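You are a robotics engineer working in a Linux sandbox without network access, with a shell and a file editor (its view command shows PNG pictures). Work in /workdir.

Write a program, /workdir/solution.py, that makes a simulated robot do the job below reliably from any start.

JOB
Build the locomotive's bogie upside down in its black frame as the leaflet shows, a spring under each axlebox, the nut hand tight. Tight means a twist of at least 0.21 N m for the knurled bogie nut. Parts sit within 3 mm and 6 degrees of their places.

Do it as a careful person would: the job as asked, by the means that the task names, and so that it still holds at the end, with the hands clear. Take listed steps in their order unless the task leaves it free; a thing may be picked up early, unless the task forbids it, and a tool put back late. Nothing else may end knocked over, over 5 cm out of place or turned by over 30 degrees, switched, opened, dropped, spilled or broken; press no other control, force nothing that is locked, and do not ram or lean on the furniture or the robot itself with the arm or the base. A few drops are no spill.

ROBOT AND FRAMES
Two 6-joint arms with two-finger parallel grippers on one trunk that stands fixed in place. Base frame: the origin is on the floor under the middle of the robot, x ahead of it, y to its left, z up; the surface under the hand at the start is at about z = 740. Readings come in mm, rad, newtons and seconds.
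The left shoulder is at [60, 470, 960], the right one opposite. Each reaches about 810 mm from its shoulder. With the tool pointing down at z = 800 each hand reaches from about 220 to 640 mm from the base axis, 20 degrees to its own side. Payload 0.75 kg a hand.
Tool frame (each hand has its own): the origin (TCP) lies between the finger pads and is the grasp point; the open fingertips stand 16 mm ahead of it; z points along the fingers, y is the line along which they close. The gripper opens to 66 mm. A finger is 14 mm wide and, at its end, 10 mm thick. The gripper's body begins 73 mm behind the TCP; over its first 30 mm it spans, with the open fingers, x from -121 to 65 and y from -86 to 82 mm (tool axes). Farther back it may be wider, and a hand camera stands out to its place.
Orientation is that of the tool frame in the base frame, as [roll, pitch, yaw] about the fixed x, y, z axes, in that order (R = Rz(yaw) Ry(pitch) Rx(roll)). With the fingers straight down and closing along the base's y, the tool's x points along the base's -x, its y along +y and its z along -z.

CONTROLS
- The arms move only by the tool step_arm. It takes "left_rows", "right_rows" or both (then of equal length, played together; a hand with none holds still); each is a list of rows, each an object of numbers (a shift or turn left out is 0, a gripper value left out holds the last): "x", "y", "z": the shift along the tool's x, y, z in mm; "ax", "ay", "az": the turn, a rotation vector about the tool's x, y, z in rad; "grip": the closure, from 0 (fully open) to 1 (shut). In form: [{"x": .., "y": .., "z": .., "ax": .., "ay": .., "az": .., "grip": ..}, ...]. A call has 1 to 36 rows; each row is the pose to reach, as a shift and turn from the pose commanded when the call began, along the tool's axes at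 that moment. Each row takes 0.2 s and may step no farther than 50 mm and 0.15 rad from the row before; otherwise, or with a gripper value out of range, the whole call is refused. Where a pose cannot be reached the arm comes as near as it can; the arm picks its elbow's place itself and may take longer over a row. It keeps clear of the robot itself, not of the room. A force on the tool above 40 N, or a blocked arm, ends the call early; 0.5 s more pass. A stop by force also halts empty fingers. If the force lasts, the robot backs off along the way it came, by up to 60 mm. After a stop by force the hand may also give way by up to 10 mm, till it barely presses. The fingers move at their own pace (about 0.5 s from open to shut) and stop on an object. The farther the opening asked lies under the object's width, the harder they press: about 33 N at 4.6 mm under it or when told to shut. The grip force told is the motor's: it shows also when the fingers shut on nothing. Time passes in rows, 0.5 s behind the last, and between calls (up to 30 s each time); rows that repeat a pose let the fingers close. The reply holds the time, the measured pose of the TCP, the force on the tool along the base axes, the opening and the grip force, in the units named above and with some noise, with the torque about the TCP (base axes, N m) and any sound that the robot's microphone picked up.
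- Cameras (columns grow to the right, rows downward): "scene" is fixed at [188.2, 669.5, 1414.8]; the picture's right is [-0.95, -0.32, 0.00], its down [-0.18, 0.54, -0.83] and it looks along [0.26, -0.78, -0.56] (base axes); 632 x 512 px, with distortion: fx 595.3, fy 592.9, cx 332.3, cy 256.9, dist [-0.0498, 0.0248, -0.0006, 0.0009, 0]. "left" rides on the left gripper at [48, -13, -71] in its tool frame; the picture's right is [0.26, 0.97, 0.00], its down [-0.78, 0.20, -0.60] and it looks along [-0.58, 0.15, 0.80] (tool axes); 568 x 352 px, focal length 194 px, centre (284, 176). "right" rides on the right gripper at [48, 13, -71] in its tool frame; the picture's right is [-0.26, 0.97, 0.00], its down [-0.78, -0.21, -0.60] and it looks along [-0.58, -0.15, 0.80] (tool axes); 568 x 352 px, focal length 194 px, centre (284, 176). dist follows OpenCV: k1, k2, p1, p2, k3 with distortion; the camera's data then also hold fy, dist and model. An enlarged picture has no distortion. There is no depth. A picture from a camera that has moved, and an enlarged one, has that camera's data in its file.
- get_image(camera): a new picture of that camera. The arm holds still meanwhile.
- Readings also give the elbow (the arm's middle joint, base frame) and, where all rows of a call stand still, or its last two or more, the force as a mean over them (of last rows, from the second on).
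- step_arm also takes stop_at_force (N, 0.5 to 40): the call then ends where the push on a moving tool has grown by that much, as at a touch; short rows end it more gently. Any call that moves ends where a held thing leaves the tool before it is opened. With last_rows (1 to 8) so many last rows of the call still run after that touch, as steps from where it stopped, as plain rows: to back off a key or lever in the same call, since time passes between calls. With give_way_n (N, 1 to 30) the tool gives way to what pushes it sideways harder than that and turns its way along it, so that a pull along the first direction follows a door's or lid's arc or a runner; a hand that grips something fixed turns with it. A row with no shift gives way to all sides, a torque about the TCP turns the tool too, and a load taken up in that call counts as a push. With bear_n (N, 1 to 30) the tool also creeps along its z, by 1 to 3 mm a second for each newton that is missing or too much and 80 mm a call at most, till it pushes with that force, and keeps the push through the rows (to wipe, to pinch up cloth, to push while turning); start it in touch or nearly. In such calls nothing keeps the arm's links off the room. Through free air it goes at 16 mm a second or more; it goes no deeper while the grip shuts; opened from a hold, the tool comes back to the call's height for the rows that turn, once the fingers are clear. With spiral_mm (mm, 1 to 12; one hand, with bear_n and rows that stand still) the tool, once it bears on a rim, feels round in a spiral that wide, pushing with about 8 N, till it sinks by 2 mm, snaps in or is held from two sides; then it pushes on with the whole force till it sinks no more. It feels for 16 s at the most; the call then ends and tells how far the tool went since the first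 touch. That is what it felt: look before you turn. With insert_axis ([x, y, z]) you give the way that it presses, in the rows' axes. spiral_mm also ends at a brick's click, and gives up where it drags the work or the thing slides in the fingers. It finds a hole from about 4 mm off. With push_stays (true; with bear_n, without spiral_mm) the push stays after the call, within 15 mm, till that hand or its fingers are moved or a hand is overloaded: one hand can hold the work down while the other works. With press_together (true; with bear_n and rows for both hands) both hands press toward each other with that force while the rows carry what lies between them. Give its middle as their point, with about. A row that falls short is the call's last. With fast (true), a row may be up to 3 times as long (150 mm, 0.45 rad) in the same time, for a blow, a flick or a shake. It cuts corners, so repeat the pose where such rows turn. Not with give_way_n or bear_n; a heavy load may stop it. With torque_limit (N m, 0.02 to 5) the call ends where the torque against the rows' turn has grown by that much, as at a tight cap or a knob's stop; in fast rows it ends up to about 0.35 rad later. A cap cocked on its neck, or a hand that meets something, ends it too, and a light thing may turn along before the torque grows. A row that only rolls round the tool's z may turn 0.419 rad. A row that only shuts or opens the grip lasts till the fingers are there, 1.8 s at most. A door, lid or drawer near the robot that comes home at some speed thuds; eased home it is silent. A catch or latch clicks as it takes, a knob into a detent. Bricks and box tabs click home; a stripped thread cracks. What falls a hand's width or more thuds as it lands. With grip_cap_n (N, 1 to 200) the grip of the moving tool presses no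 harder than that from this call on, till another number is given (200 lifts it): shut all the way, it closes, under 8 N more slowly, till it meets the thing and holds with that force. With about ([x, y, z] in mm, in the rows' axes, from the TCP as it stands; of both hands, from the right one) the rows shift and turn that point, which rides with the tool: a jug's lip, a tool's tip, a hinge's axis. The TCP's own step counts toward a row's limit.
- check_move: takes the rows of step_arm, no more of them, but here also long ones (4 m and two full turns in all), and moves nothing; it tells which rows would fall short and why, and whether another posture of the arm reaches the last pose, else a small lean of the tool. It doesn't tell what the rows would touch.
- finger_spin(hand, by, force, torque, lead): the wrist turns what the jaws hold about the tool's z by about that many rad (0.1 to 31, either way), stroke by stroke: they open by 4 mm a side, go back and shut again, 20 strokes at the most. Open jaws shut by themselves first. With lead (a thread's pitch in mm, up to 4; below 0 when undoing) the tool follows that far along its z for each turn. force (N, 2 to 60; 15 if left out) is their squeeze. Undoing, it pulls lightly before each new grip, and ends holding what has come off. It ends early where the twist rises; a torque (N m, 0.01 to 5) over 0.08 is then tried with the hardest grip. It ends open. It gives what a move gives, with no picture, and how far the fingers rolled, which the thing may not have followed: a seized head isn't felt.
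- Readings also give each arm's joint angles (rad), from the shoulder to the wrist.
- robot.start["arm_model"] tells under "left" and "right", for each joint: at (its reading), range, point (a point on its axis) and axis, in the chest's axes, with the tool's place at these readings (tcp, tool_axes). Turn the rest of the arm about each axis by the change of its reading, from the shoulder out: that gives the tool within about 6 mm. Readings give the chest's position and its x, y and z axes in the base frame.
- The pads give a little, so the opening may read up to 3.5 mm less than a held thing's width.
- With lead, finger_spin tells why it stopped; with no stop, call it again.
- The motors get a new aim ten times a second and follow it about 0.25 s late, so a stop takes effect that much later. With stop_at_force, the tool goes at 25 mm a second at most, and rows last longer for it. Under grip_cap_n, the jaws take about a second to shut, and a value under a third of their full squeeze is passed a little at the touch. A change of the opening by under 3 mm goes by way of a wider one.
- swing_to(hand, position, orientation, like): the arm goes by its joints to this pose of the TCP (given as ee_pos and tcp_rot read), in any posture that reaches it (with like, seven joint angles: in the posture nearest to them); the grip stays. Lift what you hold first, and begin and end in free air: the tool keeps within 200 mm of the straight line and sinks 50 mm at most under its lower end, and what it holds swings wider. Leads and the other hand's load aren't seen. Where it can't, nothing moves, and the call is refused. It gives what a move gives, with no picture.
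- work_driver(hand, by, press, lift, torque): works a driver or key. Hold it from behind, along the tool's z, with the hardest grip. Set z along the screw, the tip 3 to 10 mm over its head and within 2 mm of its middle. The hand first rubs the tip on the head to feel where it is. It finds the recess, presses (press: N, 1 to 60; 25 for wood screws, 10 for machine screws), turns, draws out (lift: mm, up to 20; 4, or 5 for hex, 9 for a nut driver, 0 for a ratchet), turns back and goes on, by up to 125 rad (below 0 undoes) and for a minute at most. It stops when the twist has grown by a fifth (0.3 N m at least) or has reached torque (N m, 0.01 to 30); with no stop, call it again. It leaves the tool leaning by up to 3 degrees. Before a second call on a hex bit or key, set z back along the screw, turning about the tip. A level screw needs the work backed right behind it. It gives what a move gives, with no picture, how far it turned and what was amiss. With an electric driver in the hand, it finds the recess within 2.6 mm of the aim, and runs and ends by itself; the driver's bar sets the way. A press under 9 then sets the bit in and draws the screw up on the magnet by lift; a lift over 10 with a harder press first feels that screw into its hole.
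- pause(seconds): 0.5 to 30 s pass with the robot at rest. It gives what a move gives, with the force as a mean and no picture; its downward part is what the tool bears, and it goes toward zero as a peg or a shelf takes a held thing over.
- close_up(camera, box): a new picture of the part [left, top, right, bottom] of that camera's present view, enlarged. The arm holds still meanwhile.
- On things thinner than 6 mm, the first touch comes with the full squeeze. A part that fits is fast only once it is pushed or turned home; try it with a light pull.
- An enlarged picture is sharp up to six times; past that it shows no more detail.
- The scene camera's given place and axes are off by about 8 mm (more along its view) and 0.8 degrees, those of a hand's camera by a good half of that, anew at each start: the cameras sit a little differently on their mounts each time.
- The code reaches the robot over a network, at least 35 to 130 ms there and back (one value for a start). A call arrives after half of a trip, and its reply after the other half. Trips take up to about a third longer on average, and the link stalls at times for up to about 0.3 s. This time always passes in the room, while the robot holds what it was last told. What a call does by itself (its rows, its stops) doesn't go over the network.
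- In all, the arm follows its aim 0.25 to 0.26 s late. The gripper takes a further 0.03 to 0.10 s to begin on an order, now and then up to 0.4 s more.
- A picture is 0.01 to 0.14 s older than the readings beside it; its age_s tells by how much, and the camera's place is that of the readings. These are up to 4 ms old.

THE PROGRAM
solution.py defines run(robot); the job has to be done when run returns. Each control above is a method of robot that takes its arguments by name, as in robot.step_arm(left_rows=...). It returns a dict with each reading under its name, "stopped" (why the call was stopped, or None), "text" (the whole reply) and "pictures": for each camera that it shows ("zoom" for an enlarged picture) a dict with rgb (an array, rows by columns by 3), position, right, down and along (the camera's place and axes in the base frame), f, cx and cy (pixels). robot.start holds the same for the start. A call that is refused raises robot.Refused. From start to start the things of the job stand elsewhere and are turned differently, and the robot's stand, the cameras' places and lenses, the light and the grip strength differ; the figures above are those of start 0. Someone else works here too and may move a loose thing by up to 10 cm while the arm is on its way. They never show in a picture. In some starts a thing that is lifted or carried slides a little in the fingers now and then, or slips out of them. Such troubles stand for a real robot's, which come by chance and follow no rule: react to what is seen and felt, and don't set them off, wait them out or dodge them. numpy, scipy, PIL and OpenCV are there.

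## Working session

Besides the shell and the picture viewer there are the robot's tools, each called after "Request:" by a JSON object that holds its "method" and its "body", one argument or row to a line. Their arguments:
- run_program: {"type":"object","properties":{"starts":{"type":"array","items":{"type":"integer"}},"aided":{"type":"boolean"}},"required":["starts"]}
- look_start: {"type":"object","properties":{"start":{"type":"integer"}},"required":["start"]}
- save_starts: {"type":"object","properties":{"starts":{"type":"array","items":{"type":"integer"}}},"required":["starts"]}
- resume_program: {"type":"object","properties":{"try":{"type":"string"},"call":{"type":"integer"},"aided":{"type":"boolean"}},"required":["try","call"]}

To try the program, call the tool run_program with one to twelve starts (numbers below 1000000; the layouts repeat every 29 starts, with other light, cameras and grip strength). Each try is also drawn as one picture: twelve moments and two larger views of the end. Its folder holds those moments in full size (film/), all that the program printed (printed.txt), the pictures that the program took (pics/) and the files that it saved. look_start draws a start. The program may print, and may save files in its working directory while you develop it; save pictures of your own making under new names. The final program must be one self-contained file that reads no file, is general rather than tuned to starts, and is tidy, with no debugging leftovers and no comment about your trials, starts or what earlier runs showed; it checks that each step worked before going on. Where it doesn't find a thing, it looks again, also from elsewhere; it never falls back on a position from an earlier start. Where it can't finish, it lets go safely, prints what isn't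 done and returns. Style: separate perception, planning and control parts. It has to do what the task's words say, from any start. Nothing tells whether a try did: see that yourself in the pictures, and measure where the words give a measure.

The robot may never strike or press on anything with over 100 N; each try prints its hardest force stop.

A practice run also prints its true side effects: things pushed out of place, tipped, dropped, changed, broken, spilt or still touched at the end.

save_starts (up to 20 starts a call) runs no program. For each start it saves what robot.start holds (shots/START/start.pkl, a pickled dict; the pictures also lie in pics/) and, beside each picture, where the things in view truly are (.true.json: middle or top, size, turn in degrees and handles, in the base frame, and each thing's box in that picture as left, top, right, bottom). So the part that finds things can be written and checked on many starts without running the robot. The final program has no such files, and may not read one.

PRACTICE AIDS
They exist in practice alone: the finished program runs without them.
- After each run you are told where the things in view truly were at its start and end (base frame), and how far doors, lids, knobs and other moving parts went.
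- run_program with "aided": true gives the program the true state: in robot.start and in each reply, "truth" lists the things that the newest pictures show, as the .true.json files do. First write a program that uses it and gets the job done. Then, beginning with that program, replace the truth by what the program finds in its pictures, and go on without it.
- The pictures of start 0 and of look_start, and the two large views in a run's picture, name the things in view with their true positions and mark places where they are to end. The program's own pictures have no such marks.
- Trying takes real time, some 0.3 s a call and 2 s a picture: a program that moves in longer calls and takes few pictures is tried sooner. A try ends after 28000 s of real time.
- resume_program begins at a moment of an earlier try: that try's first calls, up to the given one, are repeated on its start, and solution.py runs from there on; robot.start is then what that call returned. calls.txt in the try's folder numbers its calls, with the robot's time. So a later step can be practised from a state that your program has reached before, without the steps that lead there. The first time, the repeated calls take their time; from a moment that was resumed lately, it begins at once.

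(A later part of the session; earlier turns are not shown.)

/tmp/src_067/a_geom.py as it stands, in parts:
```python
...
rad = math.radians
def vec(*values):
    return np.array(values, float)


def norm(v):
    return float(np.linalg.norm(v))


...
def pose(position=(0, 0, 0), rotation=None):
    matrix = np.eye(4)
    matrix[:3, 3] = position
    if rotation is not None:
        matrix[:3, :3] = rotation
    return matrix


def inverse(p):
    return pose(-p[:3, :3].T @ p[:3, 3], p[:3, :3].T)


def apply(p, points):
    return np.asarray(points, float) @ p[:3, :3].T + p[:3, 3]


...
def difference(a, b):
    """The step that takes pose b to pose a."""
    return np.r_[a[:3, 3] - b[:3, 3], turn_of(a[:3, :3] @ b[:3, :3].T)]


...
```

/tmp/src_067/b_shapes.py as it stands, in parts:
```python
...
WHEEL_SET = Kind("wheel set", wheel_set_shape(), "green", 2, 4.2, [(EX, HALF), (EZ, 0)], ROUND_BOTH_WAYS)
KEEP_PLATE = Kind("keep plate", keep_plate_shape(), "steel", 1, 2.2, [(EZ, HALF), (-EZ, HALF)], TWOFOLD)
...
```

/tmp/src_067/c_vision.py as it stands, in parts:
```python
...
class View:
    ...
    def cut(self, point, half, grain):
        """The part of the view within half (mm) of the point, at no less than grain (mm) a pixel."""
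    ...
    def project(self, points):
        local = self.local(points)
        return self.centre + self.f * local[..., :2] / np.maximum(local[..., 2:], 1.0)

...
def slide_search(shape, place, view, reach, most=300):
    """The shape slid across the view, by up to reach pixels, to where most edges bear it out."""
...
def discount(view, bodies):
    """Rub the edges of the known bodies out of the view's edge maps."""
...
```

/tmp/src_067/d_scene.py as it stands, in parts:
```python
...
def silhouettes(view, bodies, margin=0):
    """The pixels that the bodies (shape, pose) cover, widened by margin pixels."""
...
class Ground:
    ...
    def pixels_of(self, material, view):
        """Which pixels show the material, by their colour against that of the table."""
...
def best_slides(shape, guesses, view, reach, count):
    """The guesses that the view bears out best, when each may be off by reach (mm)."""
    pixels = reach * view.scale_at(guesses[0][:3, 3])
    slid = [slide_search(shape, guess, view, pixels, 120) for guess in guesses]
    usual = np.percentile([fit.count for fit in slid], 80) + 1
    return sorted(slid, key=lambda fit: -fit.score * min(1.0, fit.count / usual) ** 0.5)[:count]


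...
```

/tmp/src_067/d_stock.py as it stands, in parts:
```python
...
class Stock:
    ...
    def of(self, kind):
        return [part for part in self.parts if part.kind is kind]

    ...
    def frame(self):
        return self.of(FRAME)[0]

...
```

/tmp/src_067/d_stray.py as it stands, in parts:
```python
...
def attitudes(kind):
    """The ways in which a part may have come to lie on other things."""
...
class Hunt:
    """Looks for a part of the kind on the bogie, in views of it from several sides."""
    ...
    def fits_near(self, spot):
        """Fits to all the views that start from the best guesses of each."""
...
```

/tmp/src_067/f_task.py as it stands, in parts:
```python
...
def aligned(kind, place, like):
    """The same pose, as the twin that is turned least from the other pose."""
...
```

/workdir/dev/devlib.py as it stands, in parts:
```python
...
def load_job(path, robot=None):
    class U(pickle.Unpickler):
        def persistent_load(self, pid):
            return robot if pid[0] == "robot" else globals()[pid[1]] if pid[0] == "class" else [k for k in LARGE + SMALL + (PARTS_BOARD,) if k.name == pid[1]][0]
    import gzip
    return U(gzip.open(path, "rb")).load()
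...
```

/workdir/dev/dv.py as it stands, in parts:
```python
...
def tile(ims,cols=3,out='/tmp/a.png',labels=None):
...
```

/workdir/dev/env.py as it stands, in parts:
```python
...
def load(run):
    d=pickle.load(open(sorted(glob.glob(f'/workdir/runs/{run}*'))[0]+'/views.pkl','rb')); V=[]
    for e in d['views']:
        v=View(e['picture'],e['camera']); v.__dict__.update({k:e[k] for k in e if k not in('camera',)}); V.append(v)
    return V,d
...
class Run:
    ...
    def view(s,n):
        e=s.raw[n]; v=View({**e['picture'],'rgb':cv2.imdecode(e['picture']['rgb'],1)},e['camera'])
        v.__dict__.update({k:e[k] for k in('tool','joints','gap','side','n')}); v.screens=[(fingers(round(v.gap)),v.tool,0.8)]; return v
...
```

View /tmp/a.png

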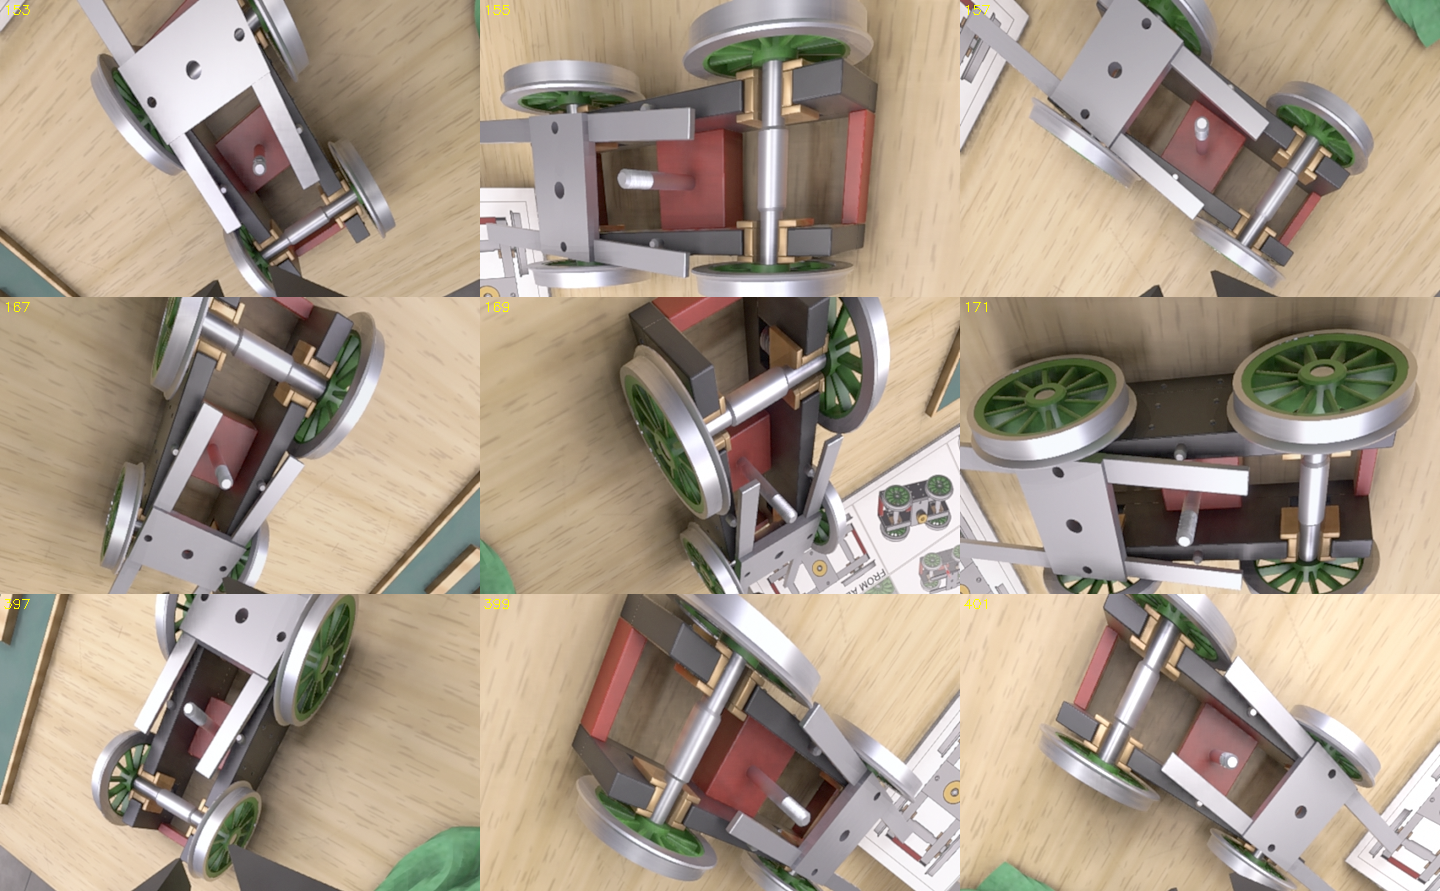

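```bash
cd /workdir; grep -n "def best_slides" -A32 src/c_vision.py; cat > /tmp/a.py <<'E'
exec(open('/workdir/dev/t_plan.py').read().split("if __name__")[0])
R=Run('067_96')
sets={'0638':[153,155,157],'0662':[167,169,171],'0704':[191,193,195],'0768':[229,231,233],'0857':[285,287,289],'0946':[341,343,345]}
for k in list(sets)[int(sys.argv[1])::2]:
    j=load_job(R.d+'/job_%shunt.pk'%k); S=j.stock; V=[R.view(n) for n in sets[k]]
    H=Hunt(KEEP_PLATE,V,S)
    for sp in ((0,0,40),(0,0,75),(55,0,55),(-55,0,55),(55,0,75)):
        t=time.time(); f=max(H.fits_near(apply(S.frame.pose,vec(*sp))),key=lambda f:f.score)
        print(k,sp,'%.2f'%f.score,np.round(f.parts,2),apply(inverse(S.frame.pose),f.pose[:3,3]).round(),'%.1fs'%(time.time()-t),flush=True)
E
(python3 /tmp/a.py 0 > /tmp/o0 2>&1 &  python3 /tmp/a.py 1 > /tmp/o1 2>&1; wait); cat /tmp/o0 /tmp/o1
```

```text
0638 (0, 0, 40) 0.25 [0.25 0.66 0.69 0.66] [62. 14. 61.] 4.8s
0638 (0, 0, 75) 0.34 [ 0.34  0.71  0.76 -1.27] [61. 12. 65.] 3.4s
0638 (55, 0, 55) 0.82 [ 0.82  0.79  0.97 -3.41] [60.  2. 61.] 3.4s
0638 (-55, 0, 55) 0.23 [ 0.25  0.72  0.46 -0.44] [-39.  24.  83.] 4.3s
0638 (55, 0, 75) 0.37 [ 0.37  0.76  0.77 -9.28] [46. 11. 93.] 3.4s
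0704 (0, 0, 40) 0.20 [0.29 0.58 0.35 1.67] [-53. -34.  43.] 3.9s
0704 (0, 0, 75) 0.27 [ 0.27  0.61  0.55 -2.77] [55. 10. 65.] 3.7s
0704 (55, 0, 55) 0.23 [ 0.23  0.56  0.78 -2.98] [51. 20. 80.] 3.4s
0704 (-55, 0, 55) 0.23 [ 0.27  0.65  0.43 -3.15] [-27. -41.  80.] 2.7s
0704 (55, 0, 75) 0.27 [ 0.29  0.47  0.7  -7.59] [62.  6. 92.] 3.0s
0857 (0, 0, 40) 0.17 [0.21 0.4  0.53 1.18] [ 40. -30.   8.] 3.9s
0857 (0, 0, 75) 0.21 [ 0.23  0.64  0.45 -4.45] [ 53. -35.  88.] 3.9s
0857 (55, 0, 55) 0.15 [ 0.2   0.37  0.53 -0.57] [ 52. -36.  14.] 4.1s
0857 (-55, 0, 55) 0.20 [  0.29   0.64   0.35 -10.  ] [-55. -37.  87.] 4.3s
0857 (55, 0, 75) 0.23 [0.23 0.54 0.5  1.03] [ 60. -39.  51.] 3.4s
0662 (0, 0, 40) 0.35 [ 0.35  0.67  0.68 -3.89] [27. 60. 73.] 3.9s
0662 (0, 0, 75) 0.30 [ 0.3   0.8   0.53 -5.62] [-12. -45.  94.] 3.6s
0662 (55, 0, 55) 0.38 [0.38 0.64 0.93 1.02] [80.  5. 59.] 3.4s
0662 (-55, 0, 55) 0.32 [  0.32   0.63   0.77 -10.  ] [-36.  14. 122.] 3.8s
0662 (55, 0, 75) 0.34 [0.34 0.62 0.75 0.5 ] [39. 63. 67.] 3.2s
0768 (0, 0, 40) 0.19 [0.29 0.64 0.7  3.46] [47.  3. 75.] 4.1s
0768 (0, 0, 75) 0.28 [  0.32   0.44   0.99 -10.  ] [ 16.  33. 116.] 3.8s
0768 (55, 0, 55) 0.33 [ 0.33  0.66  0.67 -2.24] [62. -1. 60.] 3.0s
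0768 (-55, 0, 55) 0.21 [  0.24   0.63   0.44 -10.  ] [ 2. 12. 96.] 3.2s
0768 (55, 0, 75) 0.79 [ 0.79  0.76  0.93 -3.55] [60.  1. 62.] 3.3s
0946 (0, 0, 40) 0.18 [ 0.23  0.83  0.39 -6.55] [ -5.  32. 106.] 4.0s
0946 (0, 0, 75) 0.31 [  0.31   0.78   0.65 -10.  ] [ 42.  -4. 105.] 4.4s
0946 (55, 0, 55) 0.36 [ 0.41  0.44  0.87 -7.21] [105.  23.  93.] 4.3s
0946 (-55, 0, 55) 0.16 [  0.23   0.76   0.34 -10.  ] [-48.  26. 114.] 4.1s
0946 (55, 0, 75) 0.35 [ 0.35  0.78  0.74 -1.79] [58. -2. 64.] 3.5s
```

```bash
cd /workdir; cat src/c_vision.py | sed -n 60,236p; grep -n "def best_slides" -A25 src/*.py
```

```text
    def project(self, points):
        local = self.local(points)
        return self.centre + self.f * local[..., :2] / np.maximum(local[..., 2:], 1.0)

    def rays(self, pixels):
        flat = (np.asarray(pixels, float) - self.centre) / self.f
        return unit(np.concatenate([flat, np.ones(flat.shape[:-1] + (1,))], -1)) @ self.camera[:3, :3].T

    def on_level(self, pixels, height):
        rays = self.rays(pixels)
        return self.eye + rays * ((height - self.eye[2]) / np.minimum(rays[..., 2:], -1e-3))

    def sees(self, points, border=3):
        """Which points lie in the picture and behind none of its screens (shape, pose, margin)."""
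        pixels = self.project(points)
        seen = (self.local(points)[:, 2] > 5) & ((pixels > border) & (pixels < self.size - 1 - border)).all(1)
        for shape, place, margin in self.screens:
            if seen.any():
                back = inverse(place)
                seen[seen] = ~shape.hides(apply(back, points[seen]), apply(back, self.eye), margin)
        return seen

    def sample(self, image, pixels):
        grid = np.asarray(pixels, np.float32)
        return cv2.remap(image, grid[..., 0], grid[..., 1], cv2.INTER_LINEAR, borderMode=cv2.BORDER_REPLICATE)

    def edges_of(self, shape, place):
        """The shape's visible edge points: in space, in the picture, and their normals there."""
        points, tangents = shape.outline(apply(inverse(place), self.eye))
        points, tangents = apply(place, points), tangents @ place[:3, :3].T
        seen = self.sees(points)
        points, tangents = points[seen], tangents[seen]
        pixels = self.project(points)
        along = self.project(points + 0.1 * tangents) - pixels
        scale = 0.1 * self.f / self.local(points)[:, 2]
        keep = np.linalg.norm(along, axis=1) > 0.3 * scale
        along = unit(along[keep])
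        return points[keep], pixels[keep], np.c_[-along[:, 1], along[:, 0]]

    def contrast(self, pixels, normals, reach):
        """How strongly the picture changes across each edge point, at each offset within reach."""
        offsets = np.arange(-reach - 2, reach + 3)
        line = pixels[:, None] + offsets[None, :, None] * normals[:, None]
        along = 1.5 * np.c_[normals[:, 1], -normals[:, 0]][:, None]
        ahead, behind = self.sample(self.tone, line + along), self.sample(self.tone, line - along)
        profile = (ahead + behind + self.sample(self.tone, line)) / 3
        across = np.linalg.norm(profile[:, 2:] - profile[:, :-2], axis=2) / 2
        lengthwise = np.linalg.norm(ahead - behind, axis=2)[:, 1:-1] / 3
        return np.maximum(across - lengthwise, 0)

    def nearest_edges(self, pixels, normals, reach):
        """For each point, the offset of the likeliest edge along its normal and its weight."""
        strength = self.contrast(pixels, normals, reach)
        before, here, after = strength[:, :-2], strength[:, 1:-1], strength[:, 2:]
        offsets = np.arange(-reach, reach + 1)
        weight = here ** 2 / (here ** 2 + EDGE_CONTRAST ** 2)
        merit = np.sqrt(here) * weight * (here >= before) * (here > after) * np.exp(-1.5 * (offsets / reach) ** 2)
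        rows, best = np.arange(len(pixels)), merit.argmax(1)
        b, h, a = before[rows, best], here[rows, best], after[rows, best]
        fine = np.clip(0.5 * (a - b) / np.maximum(2 * h - a - b, 1e-6), -0.5, 0.5)
        return offsets[best] + fine, weight[rows, best] * (merit[rows, best] > 0)

    def pixel_rates(self, points, normals):
        """How each point's pixel moves along its normal as the point moves in space."""
        local = self.local(points)
        rates = np.c_[normals, -(normals * local[:, :2]).sum(1) / local[:, 2]] * (self.f / local[:, 2:])
        return rates @ self.camera[:3, :3].T


EDGE_CONTRAST = 0.03


def spread(shift, angle):
    """The information matrix of a pose known to these deviations (each a number or three)."""
    return np.diag(1 / np.r_[np.ones(3) * shift, np.ones(3) * angle] ** 2)


class Fit:
    """A fitted pose, the share of the shape's edges that the pictures bear out, and their number."""

    def __init__(self, place, score, count, information=None):
        self.pose, self.score, self.count, self.information = place, score, count, information
        self.flat = False


def fit_edges(shape, place, views, prior, reaches=(8, 5, 3, 3, 2), expected=None):
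    """Move the shape till its edges lie on those of the views; prior ties it to the expected pose."""
    expected = place if expected is None else expected
    score, count, information = 0.0, 0, np.zeros((6, 6))
    for reach in reaches:
        rates, offsets, weights = [np.zeros((0, 6))], [np.zeros(0)], [np.zeros(0)]
        for view in views:
            points, pixels, normals = view.edges_of(shape, place)
            if len(points):
                offset, weight = view.nearest_edges(pixels, normals, reach)
                rate = view.pixel_rates(points, normals)
                rates.append(np.c_[rate, np.cross(points - place[:3, 3], rate)])
                offsets.append(offset)
                weights.append(weight)
        rates, offsets, weights = np.vstack(rates), np.concatenate(offsets), np.concatenate(weights)
        if len(offsets) < 8:
            return Fit(place, 0.0, 0, information)
        pull, step = prior @ difference(expected, place), np.zeros(6)
        for width in (0.6 * reach, 0.45 * reach, 0.35 * reach):
            robust = weights / (1 + ((offsets - rates @ step) / width) ** 2) ** 2
            weighted = rates * (robust / (1.5 * max(width, 1.0)) ** 2)[:, None]
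            information = weighted.T @ rates
            step = np.linalg.solve(information + prior, weighted.T @ offsets + pull)
        place = nudged(place, step)
        score = float(np.mean(weights * np.exp(-0.5 * ((offsets - rates @ step) / 1.2) ** 2)))
        count = len(offsets)
    return Fit(place, score, count, information)


def slide_search(shape, place, view, reach, most=300):
    """The shape slid across the view, by up to reach pixels, to where most edges bear it out."""
    points, pixels, normals = view.edges_of(shape, place)
    if len(points) < 8:
        return Fit(place, 0.0, 0)
    pick = np.linspace(0, len(points) - 1, min(most, len(points))).astype(int)
    maps = edge_maps(view)
    reach = min(int(reach), EDGE_MAP_RIM)
    total = np.zeros((2 * reach + 1, 2 * reach + 1), np.float32)
    for (u, v), index in zip(np.round(pixels[pick]).astype(int) + EDGE_MAP_RIM, map_for(normals[pick])):
        total += maps[index][v - reach:v + reach + 1, u - reach:u + reach + 1]
    v, u = np.unravel_index(total.argmax(), total.shape)
    middle = points.mean(0)
    ray = view.rays(view.project(middle) + vec(u - reach, v - reach))
    shift = view.eye + ray * norm(middle - view.eye) - middle
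    return Fit(shifted(place, shift), float(total[v, u]) / len(pick), len(points))


def edge_support(shape, place, view, changes):
    """How well the view's edges bear out the shape after each of these small changes (poses in its own axes)."""
    points, _, normals = view.edges_of(shape, place)
    if len(points) < 8:
        return np.zeros(len(changes))
    pick = np.linspace(0, len(points) - 1, min(160, len(points))).astype(int)
    maps, moved = np.array(edge_maps(view)), place @ changes
    pixels = view.project(apply(inverse(place), points[pick]) @ moved[:, :3, :3].transpose(0, 2, 1) + moved[:, None, :3, 3])
    u, v = np.moveaxis(np.clip(pixels, -9, view.size + 9).round().astype(int) + EDGE_MAP_RIM, -1, 0)
    return maps[map_for(normals[pick]), v, u].mean(1)


EDGE_MAP_RIM, EDGE_MAP_COUNT = 160, 12


def map_for(normals):
    return np.round(np.arctan2(normals[:, 1], normals[:, 0]) / math.pi * EDGE_MAP_COUNT).astype(int) % EDGE_MAP_COUNT


def edge_maps(view):
    """For each edge direction, how near each pixel is to a clear edge of that direction."""
    if view.maps is None:
        gx, gy = cv2.Sobel(view.tone, -1, 1, 0) / 8, cv2.Sobel(view.tone, -1, 0, 1) / 8
        xx, xy, yy = (cv2.GaussianBlur((a * b).sum(2), (0, 0), 0.8) for a, b in ((gx, gx), (gx, gy), (gy, gy)))
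        power = np.sqrt((xx - yy) ** 2 + 4 * xy ** 2)
        weight = power / (power + (1.5 * EDGE_CONTRAST) ** 2)
        direction = 0.5 * np.arctan2(2 * xy, xx - yy)
        view.maps = []
        for index in range(EDGE_MAP_COUNT):
            agree = weight * np.exp(-(np.sin(direction - index * math.pi / EDGE_MAP_COUNT) / 0.3) ** 2)
            agree = cv2.GaussianBlur(cv2.dilate(agree.astype(np.float32), np.ones((3, 3))), (0, 0), 1.0)
            view.maps.append(np.pad(agree, EDGE_MAP_RIM))
    return view.maps



def discount(view, bodies):
    """Rub the edges of the known bodies out of the view's edge maps."""
    maps, screened = edge_maps(view), view.screened(bodies)
    for shape, place in bodies:
        _, pixels, normals = screened.edges_of(shape, place)
        for (u, v), index in zip(pixels.round().astype(int) + EDGE_MAP_RIM, map_for(normals)):
            for near in range(index - 1, index + 2):
                cv2.circle(maps[near % EDGE_MAP_COUNT], (int(u), int(v)), 3, 0, -1)
src/d_scene.py:224:def best_slides(shape, guesses, view, reach, count):
src/d_scene.py-225-    """The guesses that the view bears out best, when each may be off by reach (mm)."""
src/d_scene.py-226-    pixels = reach * view.scale_at(guesses[0][:3, 3])
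src/d_scene.py-227-    slid = [slide_search(shape, guess, view, pixels, 120) for guess in guesses]
src/d_scene.py-228-    usual = np.percentile([fit.count for fit in slid], 80) + 1
src/d_scene.py-229-    return sorted(slid, key=lambda fit: -fit.score * min(1.0, fit.count / usual) ** 0.5)[:count]
src/d_scene.py-230-
src/d_scene.py-231-
src/d_scene.py-232-def find_large(kind, view, ground, explained):
src/d_scene.py-233-    """Fits of a frame, wheel set or keep plate at the unexplained patches of its colour."""
src/d_scene.py-234-    least, height, anchors, score, count = {FRAME: (90, 18, (0 * EX, 88 * EX, -88 * EX), 0.62, 900),
src/d_scene.py-235-                                            WHEEL_SET: (45, 45, (47 * EZ, -47 * EZ), 0.5, 550),
src/d_scene.py-236-                                            KEEP_PLATE: (600, 22, (0 * EX,), 0.68, 700)}[kind]
src/d_scene.py-237-    axes = [kind.lying(kind.rests[0][0], yaw) for yaw in np.arange(0, HALF, rad(9))]
src/d_scene.py-238-    for pixel in patches(closed(ground.pixels_of(kind.material, view) & ~explained, 1), least)[1][:8]:
src/d_scene.py-239-        spot = view.on_level(pixel, TABLE + height)
src/d_scene.py-240-        if at(ground.open, spot) and norm(spot - view.eye) < 520 and ground.beyond_board(spot) < 420:
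src/d_scene.py-241-            slid = best_slides(kind.shape, [pose(spot - a @ anchor, a) for a in axes for anchor in anchors], view, 25, 2)
src/d_scene.py-242-            fit = max((fit_lying(kind, guess.pose, view, ground) for guess in slid), key=lambda fit: fit.score)
src/d_scene.py-243-            if fit.score > score and fit.count > count:
src/d_scene.py-244-                yield fit
src/d_scene.py-245-
src/d_scene.py-246-
src/d_scene.py-247-def spots_of(kind, view, ground, explained):
src/d_scene.py-248-    """Places on the table where the view shows an island of the kind's material, of about its size."""
src/d_scene.py-249-    scale = view.scale_at(view.on_level(view.size / 2, TABLE))
```

```bash
cd /workdir; grep -E "ASTRAY (keep|wheel)" runs/0[4-6]*/log.txt | cut -c6-130; cat > /tmp/a.py <<'E'
exec(open('/workdir/dev/t_plan.py').read().split("if __name__")[0])
R=Run('067_96')
sets={'0638':[153,155,157],'0662':[167,169,171],'0704':[191,193,195],'0768':[229,231,233],'0857':[285,287,289],'0946':[341,343,345]}
for k in list(sets)[int(sys.argv[1])::2]:
    j=load_job(R.d+'/job_%shunt.pk'%k); S=j.stock; V=[R.view(n) for n in sets[k]]
    H=Hunt(KEEP_PLATE,V,S); shape=KEEP_PLATE.shape
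    spot=apply(S.frame.pose,vec(55,0,55))
    if k=='0638': 
        f=max(H.fits_near(spot),key=lambda f:f.score); pickle.dump(inverse(S.frame.pose)@f.pose,open('/tmp/true.pk','wb'))
    else: time.sleep(6*(k=='0662'))
    T=S.frame.pose@pickle.load(open('/tmp/true.pk','rb'))
    spot=apply(S.frame.pose,vec(0,0,55))
    coarse=[view.cut(spot, shape.radius + 85, shape.radius / 36) for view in V]
    for v in coarse:
        discount(v,H.bodies)
        a=slide_search(shape,T,v,4,120)
        G=best_slides(shape,[pose(spot,ax) for ax in attitudes(KEEP_PLATE)],v,70,300)
        d=[difference(aligned(KEEP_PLATE,g.pose,T),T) for g in G]
        ok=[i for i,x in enumerate(d) if norm(x[3:])<rad(12) and norm(v.project(G[i].pose[:3,3])-v.project(T[:3,3]))<5]
        print(k,'true %.2f %d'%(a.score,a.count),'top',[(round(g.score,2),g.count) for g in G[:3]],'rank',[(i,round(G[i].score,2)) for i in ok[:2]],v.size, 'eye dist %.0f'%norm(v.eye-spot))
E
(python3 /tmp/a.py 0 > /tmp/o0 2>&1 &  python3 /tmp/a.py 1 > /tmp/o1 2>&1; wait); cat /tmp/o0 /tmp/o1
```

```text
055_start49/log.txt:  ASTRAY wheel set [135, 137, 139] 0.31 [55.06  7.22 55.81] 11.7 
055_start49/log.txt:  ASTRAY wheel set [149, 151, 153] 0.29 [  6.04 -79.91  37.75] 6.29 
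062_start66/log.txt:  ASTRAY wheel set [164, 166, 168] 0.02 [-25.57  63.11  78.23] 9.17 
062_start66/log.txt:  ASTRAY wheel set [188, 190, 192] 0.24 [22.26 76.17 48.82] 19.6 
062_start66/log.txt:  ASTRAY wheel set [226, 228, 230] 0.17 [-6.58 70.17 75.32] 11.4 
062_start66/log.txt:  ASTRAY wheel set [294, 296, 298] 0.04 [41.3   6.45 84.8 ] 10.35 
062_start66/log.txt:  ASTRAY wheel set [350, 352, 354] 0.08 [20.95 30.38 93.98] 6.86 
062_start66/log.txt:  ASTRAY wheel set [406, 408, 410] 0.05 [37.15 12.44 93.46] 12.24 
064_start82/log.txt:  ASTRAY wheel set [178, 180, 182] 0.0 [-18.7  -60.99  69.43] 7.78 
064_start82/log.txt:  ASTRAY wheel set [202, 204, 206] 0.0 [-2.71 41.91 96.08] 20.23 
064_start82/log.txt:  ASTRAY wheel set [240, 242, 244] 0.16 [-50.55   1.13  87.65] 23.03 
064_start82/log.txt:  ASTRAY wheel set [258, 260, 262] 0.0 [ 2.62 47.98 98.22] 27.88 
064_start82/log.txt:  ASTRAY wheel set [282, 284, 286] 0.0 [18.09 36.86 95.5 ] 22.58 
064_start82/log.txt:  ASTRAY wheel set [320, 322, 324] 0.0 [-15.74 -19.81 -12.03] 25.98 
064_start82/log.txt:  ASTRAY wheel set [388, 390, 392] 0.06 [72.82  7.16 62.98] 27.23 
064_start82/log.txt:  ASTRAY wheel set [444, 446, 448] 0.05 [ 24.89 -69.62  20.88] 7.95 
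064_start82/log.txt:  ASTRAY wheel set [500, 502, 504] 0.03 [18.1  33.28 82.65] 23.55 
064_start85/log.txt:  ASTRAY keep plate [175, 177, 179] 0.16 [-46.39  51.58 109.49] 23.94 
064_start85/log.txt:  ASTRAY keep plate [189, 191, 193] 0.32 [35.67 60.24 95.39] 20.14 
067_start96/log.txt:  ASTRAY keep plate [153, 155, 157] 0.27 [57.84  8.04 83.49] 30.53 
067_start96/log.txt:  ASTRAY keep plate [167, 169, 171] 0.32 [46.88 44.93 88.79] 12.0 
067_start96/log.txt:  ASTRAY keep plate [191, 193, 195] 0.28 [-50.43   8.5   69.73] 23.09 
067_start96/log.txt:  ASTRAY keep plate [229, 231, 233] 0.32 [63.35 41.17 81.24] 26.21 
067_start96/log.txt:  ASTRAY keep plate [285, 287, 289] 0.25 [ 16.8  -46.11  61.92] 42.71 
067_start96/log.txt:  ASTRAY keep plate [341, 343, 345] 0.33 [51.62 -7.02 85.33] 16.05 
067_start96/log.txt:  ASTRAY keep plate [397, 399, 401] 0.75 [59.83  0.83 59.91] 4.58 
0638 true 0.32 599 top [(0.31, 796), (0.3, 845), (0.3, 817)] rank [] [119.  73.] eye dist 259
0638 true 0.22 713 top [(0.31, 696), (0.32, 625), (0.28, 728)] rank [] [91. 57.] eye dist 267
0638 true 0.18 666 top [(0.27, 810), (0.26, 838), (0.26, 896)] rank [(66, 0.2)] [114.  71.] eye dist 261
0704 true 0.13 325 top [(0.36, 658), (0.35, 660), (0.34, 668)] rank [] [99. 61.] eye dist 273
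0704 true 0.19 696 top [(0.28, 846), (0.29, 751), (0.27, 838)] rank [(97, 0.17)] [106.  66.] eye dist 268
0704 true 0.19 649 top [(0.31, 938), (0.28, 889), (0.27, 846)] rank [(106, 0.17)] [121.  75.] eye dist 267
0857 true 0.19 585 top [(0.25, 853), (0.25, 844), (0.24, 907)] rank [(100, 0.18)] [116.  72.] eye dist 257
0857 true 0.25 477 top [(0.31, 739), (0.3, 781), (0.29, 831)] rank [] [117.  72.] eye dist 258
0857 true 0.04 534 top [(0.25, 819), (0.25, 799), (0.24, 830)] rank [] [109.  68.] eye dist 269
0662 true 0.22 593 top [(0.33, 798), (0.31, 802), (0.31, 739)] rank [] [114.  71.] eye dist 263
0662 true 0.24 641 top [(0.53, 766), (0.5, 738), (0.46, 729)] rank [] [113.  71.] eye dist 275
0662 true 0.25 612 top [(0.28, 832), (0.28, 811), (0.27, 730)] rank [] [92. 57.] eye dist 268
0768 true 0.16 643 top [(0.3, 841), (0.29, 782), (0.28, 798)] rank [] [113.  70.] eye dist 263
0768 true 0.15 611 top [(0.31, 777), (0.3, 807), (0.28, 826)] rank [] [101.  63.] eye dist 270
0768 true 0.18 627 top [(0.29, 716), (0.28, 737), (0.28, 721)] rank [(110, 0.17)] [84. 52.] eye dist 267
0946 true 0.22 505 top [(0.4, 778), (0.37, 808), (0.39, 740)] rank [] [118.  73.] eye dist 265
0946 true 0.22 752 top [(0.25, 851), (0.26, 772), (0.24, 914)] rank [(29, 0.22)] [113.  70.] eye dist 261
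0946 true 0.21 721 top [(0.37, 789), (0.36, 807), (0.33, 779)] rank [] [112.  71.] eye dist 266
```

```bash
cd /workdir; grep -n "def pixels_of" -A22 src/d_scene.py; grep -n "^KEEP_PLATE\|^WHEEL_SET" -A6 src/b_shapes.py | cut -c1-200; grep -n "def silhouettes" -A12 src/*.py; cat > /tmp/a.py <<'E'
exec(open('/workdir/dev/t_plan.py').read().split("if __name__")[0])
R=Run('067_96')
sets={'0638':[153,155,157],'0662':[167,169,171],'0857':[285,287,289]}
ims=[]
for k in sets:
    j=load_job(R.d+'/job_%shunt.pk'%k); S=j.stock; V=[R.view(n) for n in sets[k]]
    H=Hunt(KEEP_PLATE,V,S)
    for v in V:
        m=S.ground.pixels_of(KEEP_PLATE.material,v); e=silhouettes(v,[p.body for p in S.of(WHEEL_SET)],2)
        im=v.rgb.copy(); im[m&~e]=(255,0,255); im[m&e]=(0,0,255); ims.append(cv2.resize(im,None,fx=.7,fy=.7))
tile(ims,3,labels=['']*9)
E
python3 /tmp/a.py
```

```text
101:    def pixels_of(self, material, view):
102-        """Which pixels show the material, by their colour against that of the table."""
103-        red, yellow = np.moveaxis(view.chroma() - self.wood[view.side], -1, 0)
104-        if material == "bronze":
105-            return (red > np.where(silhouettes(view, [(BOARD, self.board)]), -0.13, 0.035)) & (np.abs(yellow - red) < 0.16)
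106-        return {"steel": (yellow < -0.14) & (red > -0.28) & (red < 0.1) & (view.rgb[..., 1] > 55),
107-                "brass": (yellow - red > 0.12) & (red > -0.2) & (yellow > 0) | (view.rgb[..., 1] > 235),
108-                "red": red - yellow > 0.55,
109-                "green": (yellow - red > 0.7) & (red < -0.4)}[material]
110-
111-    def beyond_board(self, points):
112-        """How far outside the board's outline the points lie (below zero: on it)."""
113-        return (np.abs((points[..., :2] - self.board[:2, 3]) @ self.board[:2, :2]) - BOARD_HALF).max(-1)
114-
115-    def level(self, points):
116-        return TABLE + BOARD_HEIGHT * (self.beyond_board(points) < 0)
117-
118-    def downhill(self, point):
119-        """The outward direction of the board's nearest edge."""
120-        local = apply(inverse(self.board), point)[:2]
121-        axis = np.argmax(np.abs(local) - BOARD_HALF)
122-        return self.board[:3, axis] * np.sign(local[axis])
123-
8:KEEP_PLATE_REST, WASHER_REST, WHEEL_SET_RESTS = vec(38, -95, 24), vec(-100, -90, 20), ((58, 20, 51), (58, 125, 51))
9-PLATE_TOP, SLOT_FLOOR, STUD_TOP, BOGIE_HALF = 52.0, 14.0, 78.0, vec(99, 53)
10-SLOTS = [(x, y) for x in (60.0, -60.0) for y in (30.0, -30.0)]
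11-PEGS = [(-100.0, y) for y in (-35.0, 25.0, 85.0, 145.0)]
12-TIP, PAD_X, COIL_PITCH = 16.0, 3.8, 2.85
13-
14-
--
186:WHEEL_SET = Kind("wheel set", wheel_set_shape(), "green", 2, 4.2, [(EX, HALF), (EZ, 0)], ROUND_BOTH_WAYS)
187:KEEP_PLATE = Kind("keep plate", keep_plate_shape(), "steel", 1, 2.2, [(EZ, HALF), (-EZ, HALF)], TWOFOLD)
188-WASHER = Kind("washer", washer_shape(), "steel", 1, 0.1, [(EZ, 0)], ROUND_BOTH_WAYS)
189-NUT = Kind("nut", nut_shape(), "brass", 1, 0.6, [(EZ, 0), (EX, WHOLE), (-EZ, 0)], ROUND)
190-LARGE, SMALL = (FRAME, WHEEL_SET, KEEP_PLATE), (SPRING, AXLEBOX, WASHER, NUT)
src/d_scene.py:32:def silhouettes(view, bodies, margin=0):
src/d_scene.py-33-    """The pixels that the bodies (shape, pose) cover, widened by margin pixels."""
src/d_scene.py-34-    mask = np.zeros(view.rgb.shape[:2], np.uint8)
src/d_scene.py-35-    for shape, place in bodies:
src/d_scene.py-36-        for hull in shape.hulls:
src/d_scene.py-37-            points = apply(place, hull)
src/d_scene.py-38-            points = points[view.local(points)[:, 2] > 1]
src/d_scene.py-39-            if len(points) > 2:
src/d_scene.py-40-                cv2.fillConvexPoly(mask, cv2.convexHull(view.project(points).round().astype(np.int32)), 1)
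src/d_scene.py-41-    return cv2.dilate(mask, disc(margin)) > 0
src/d_scene.py-42-
src/d_scene.py-43-
src/d_scene.py-44-def own_fingers(view):
```

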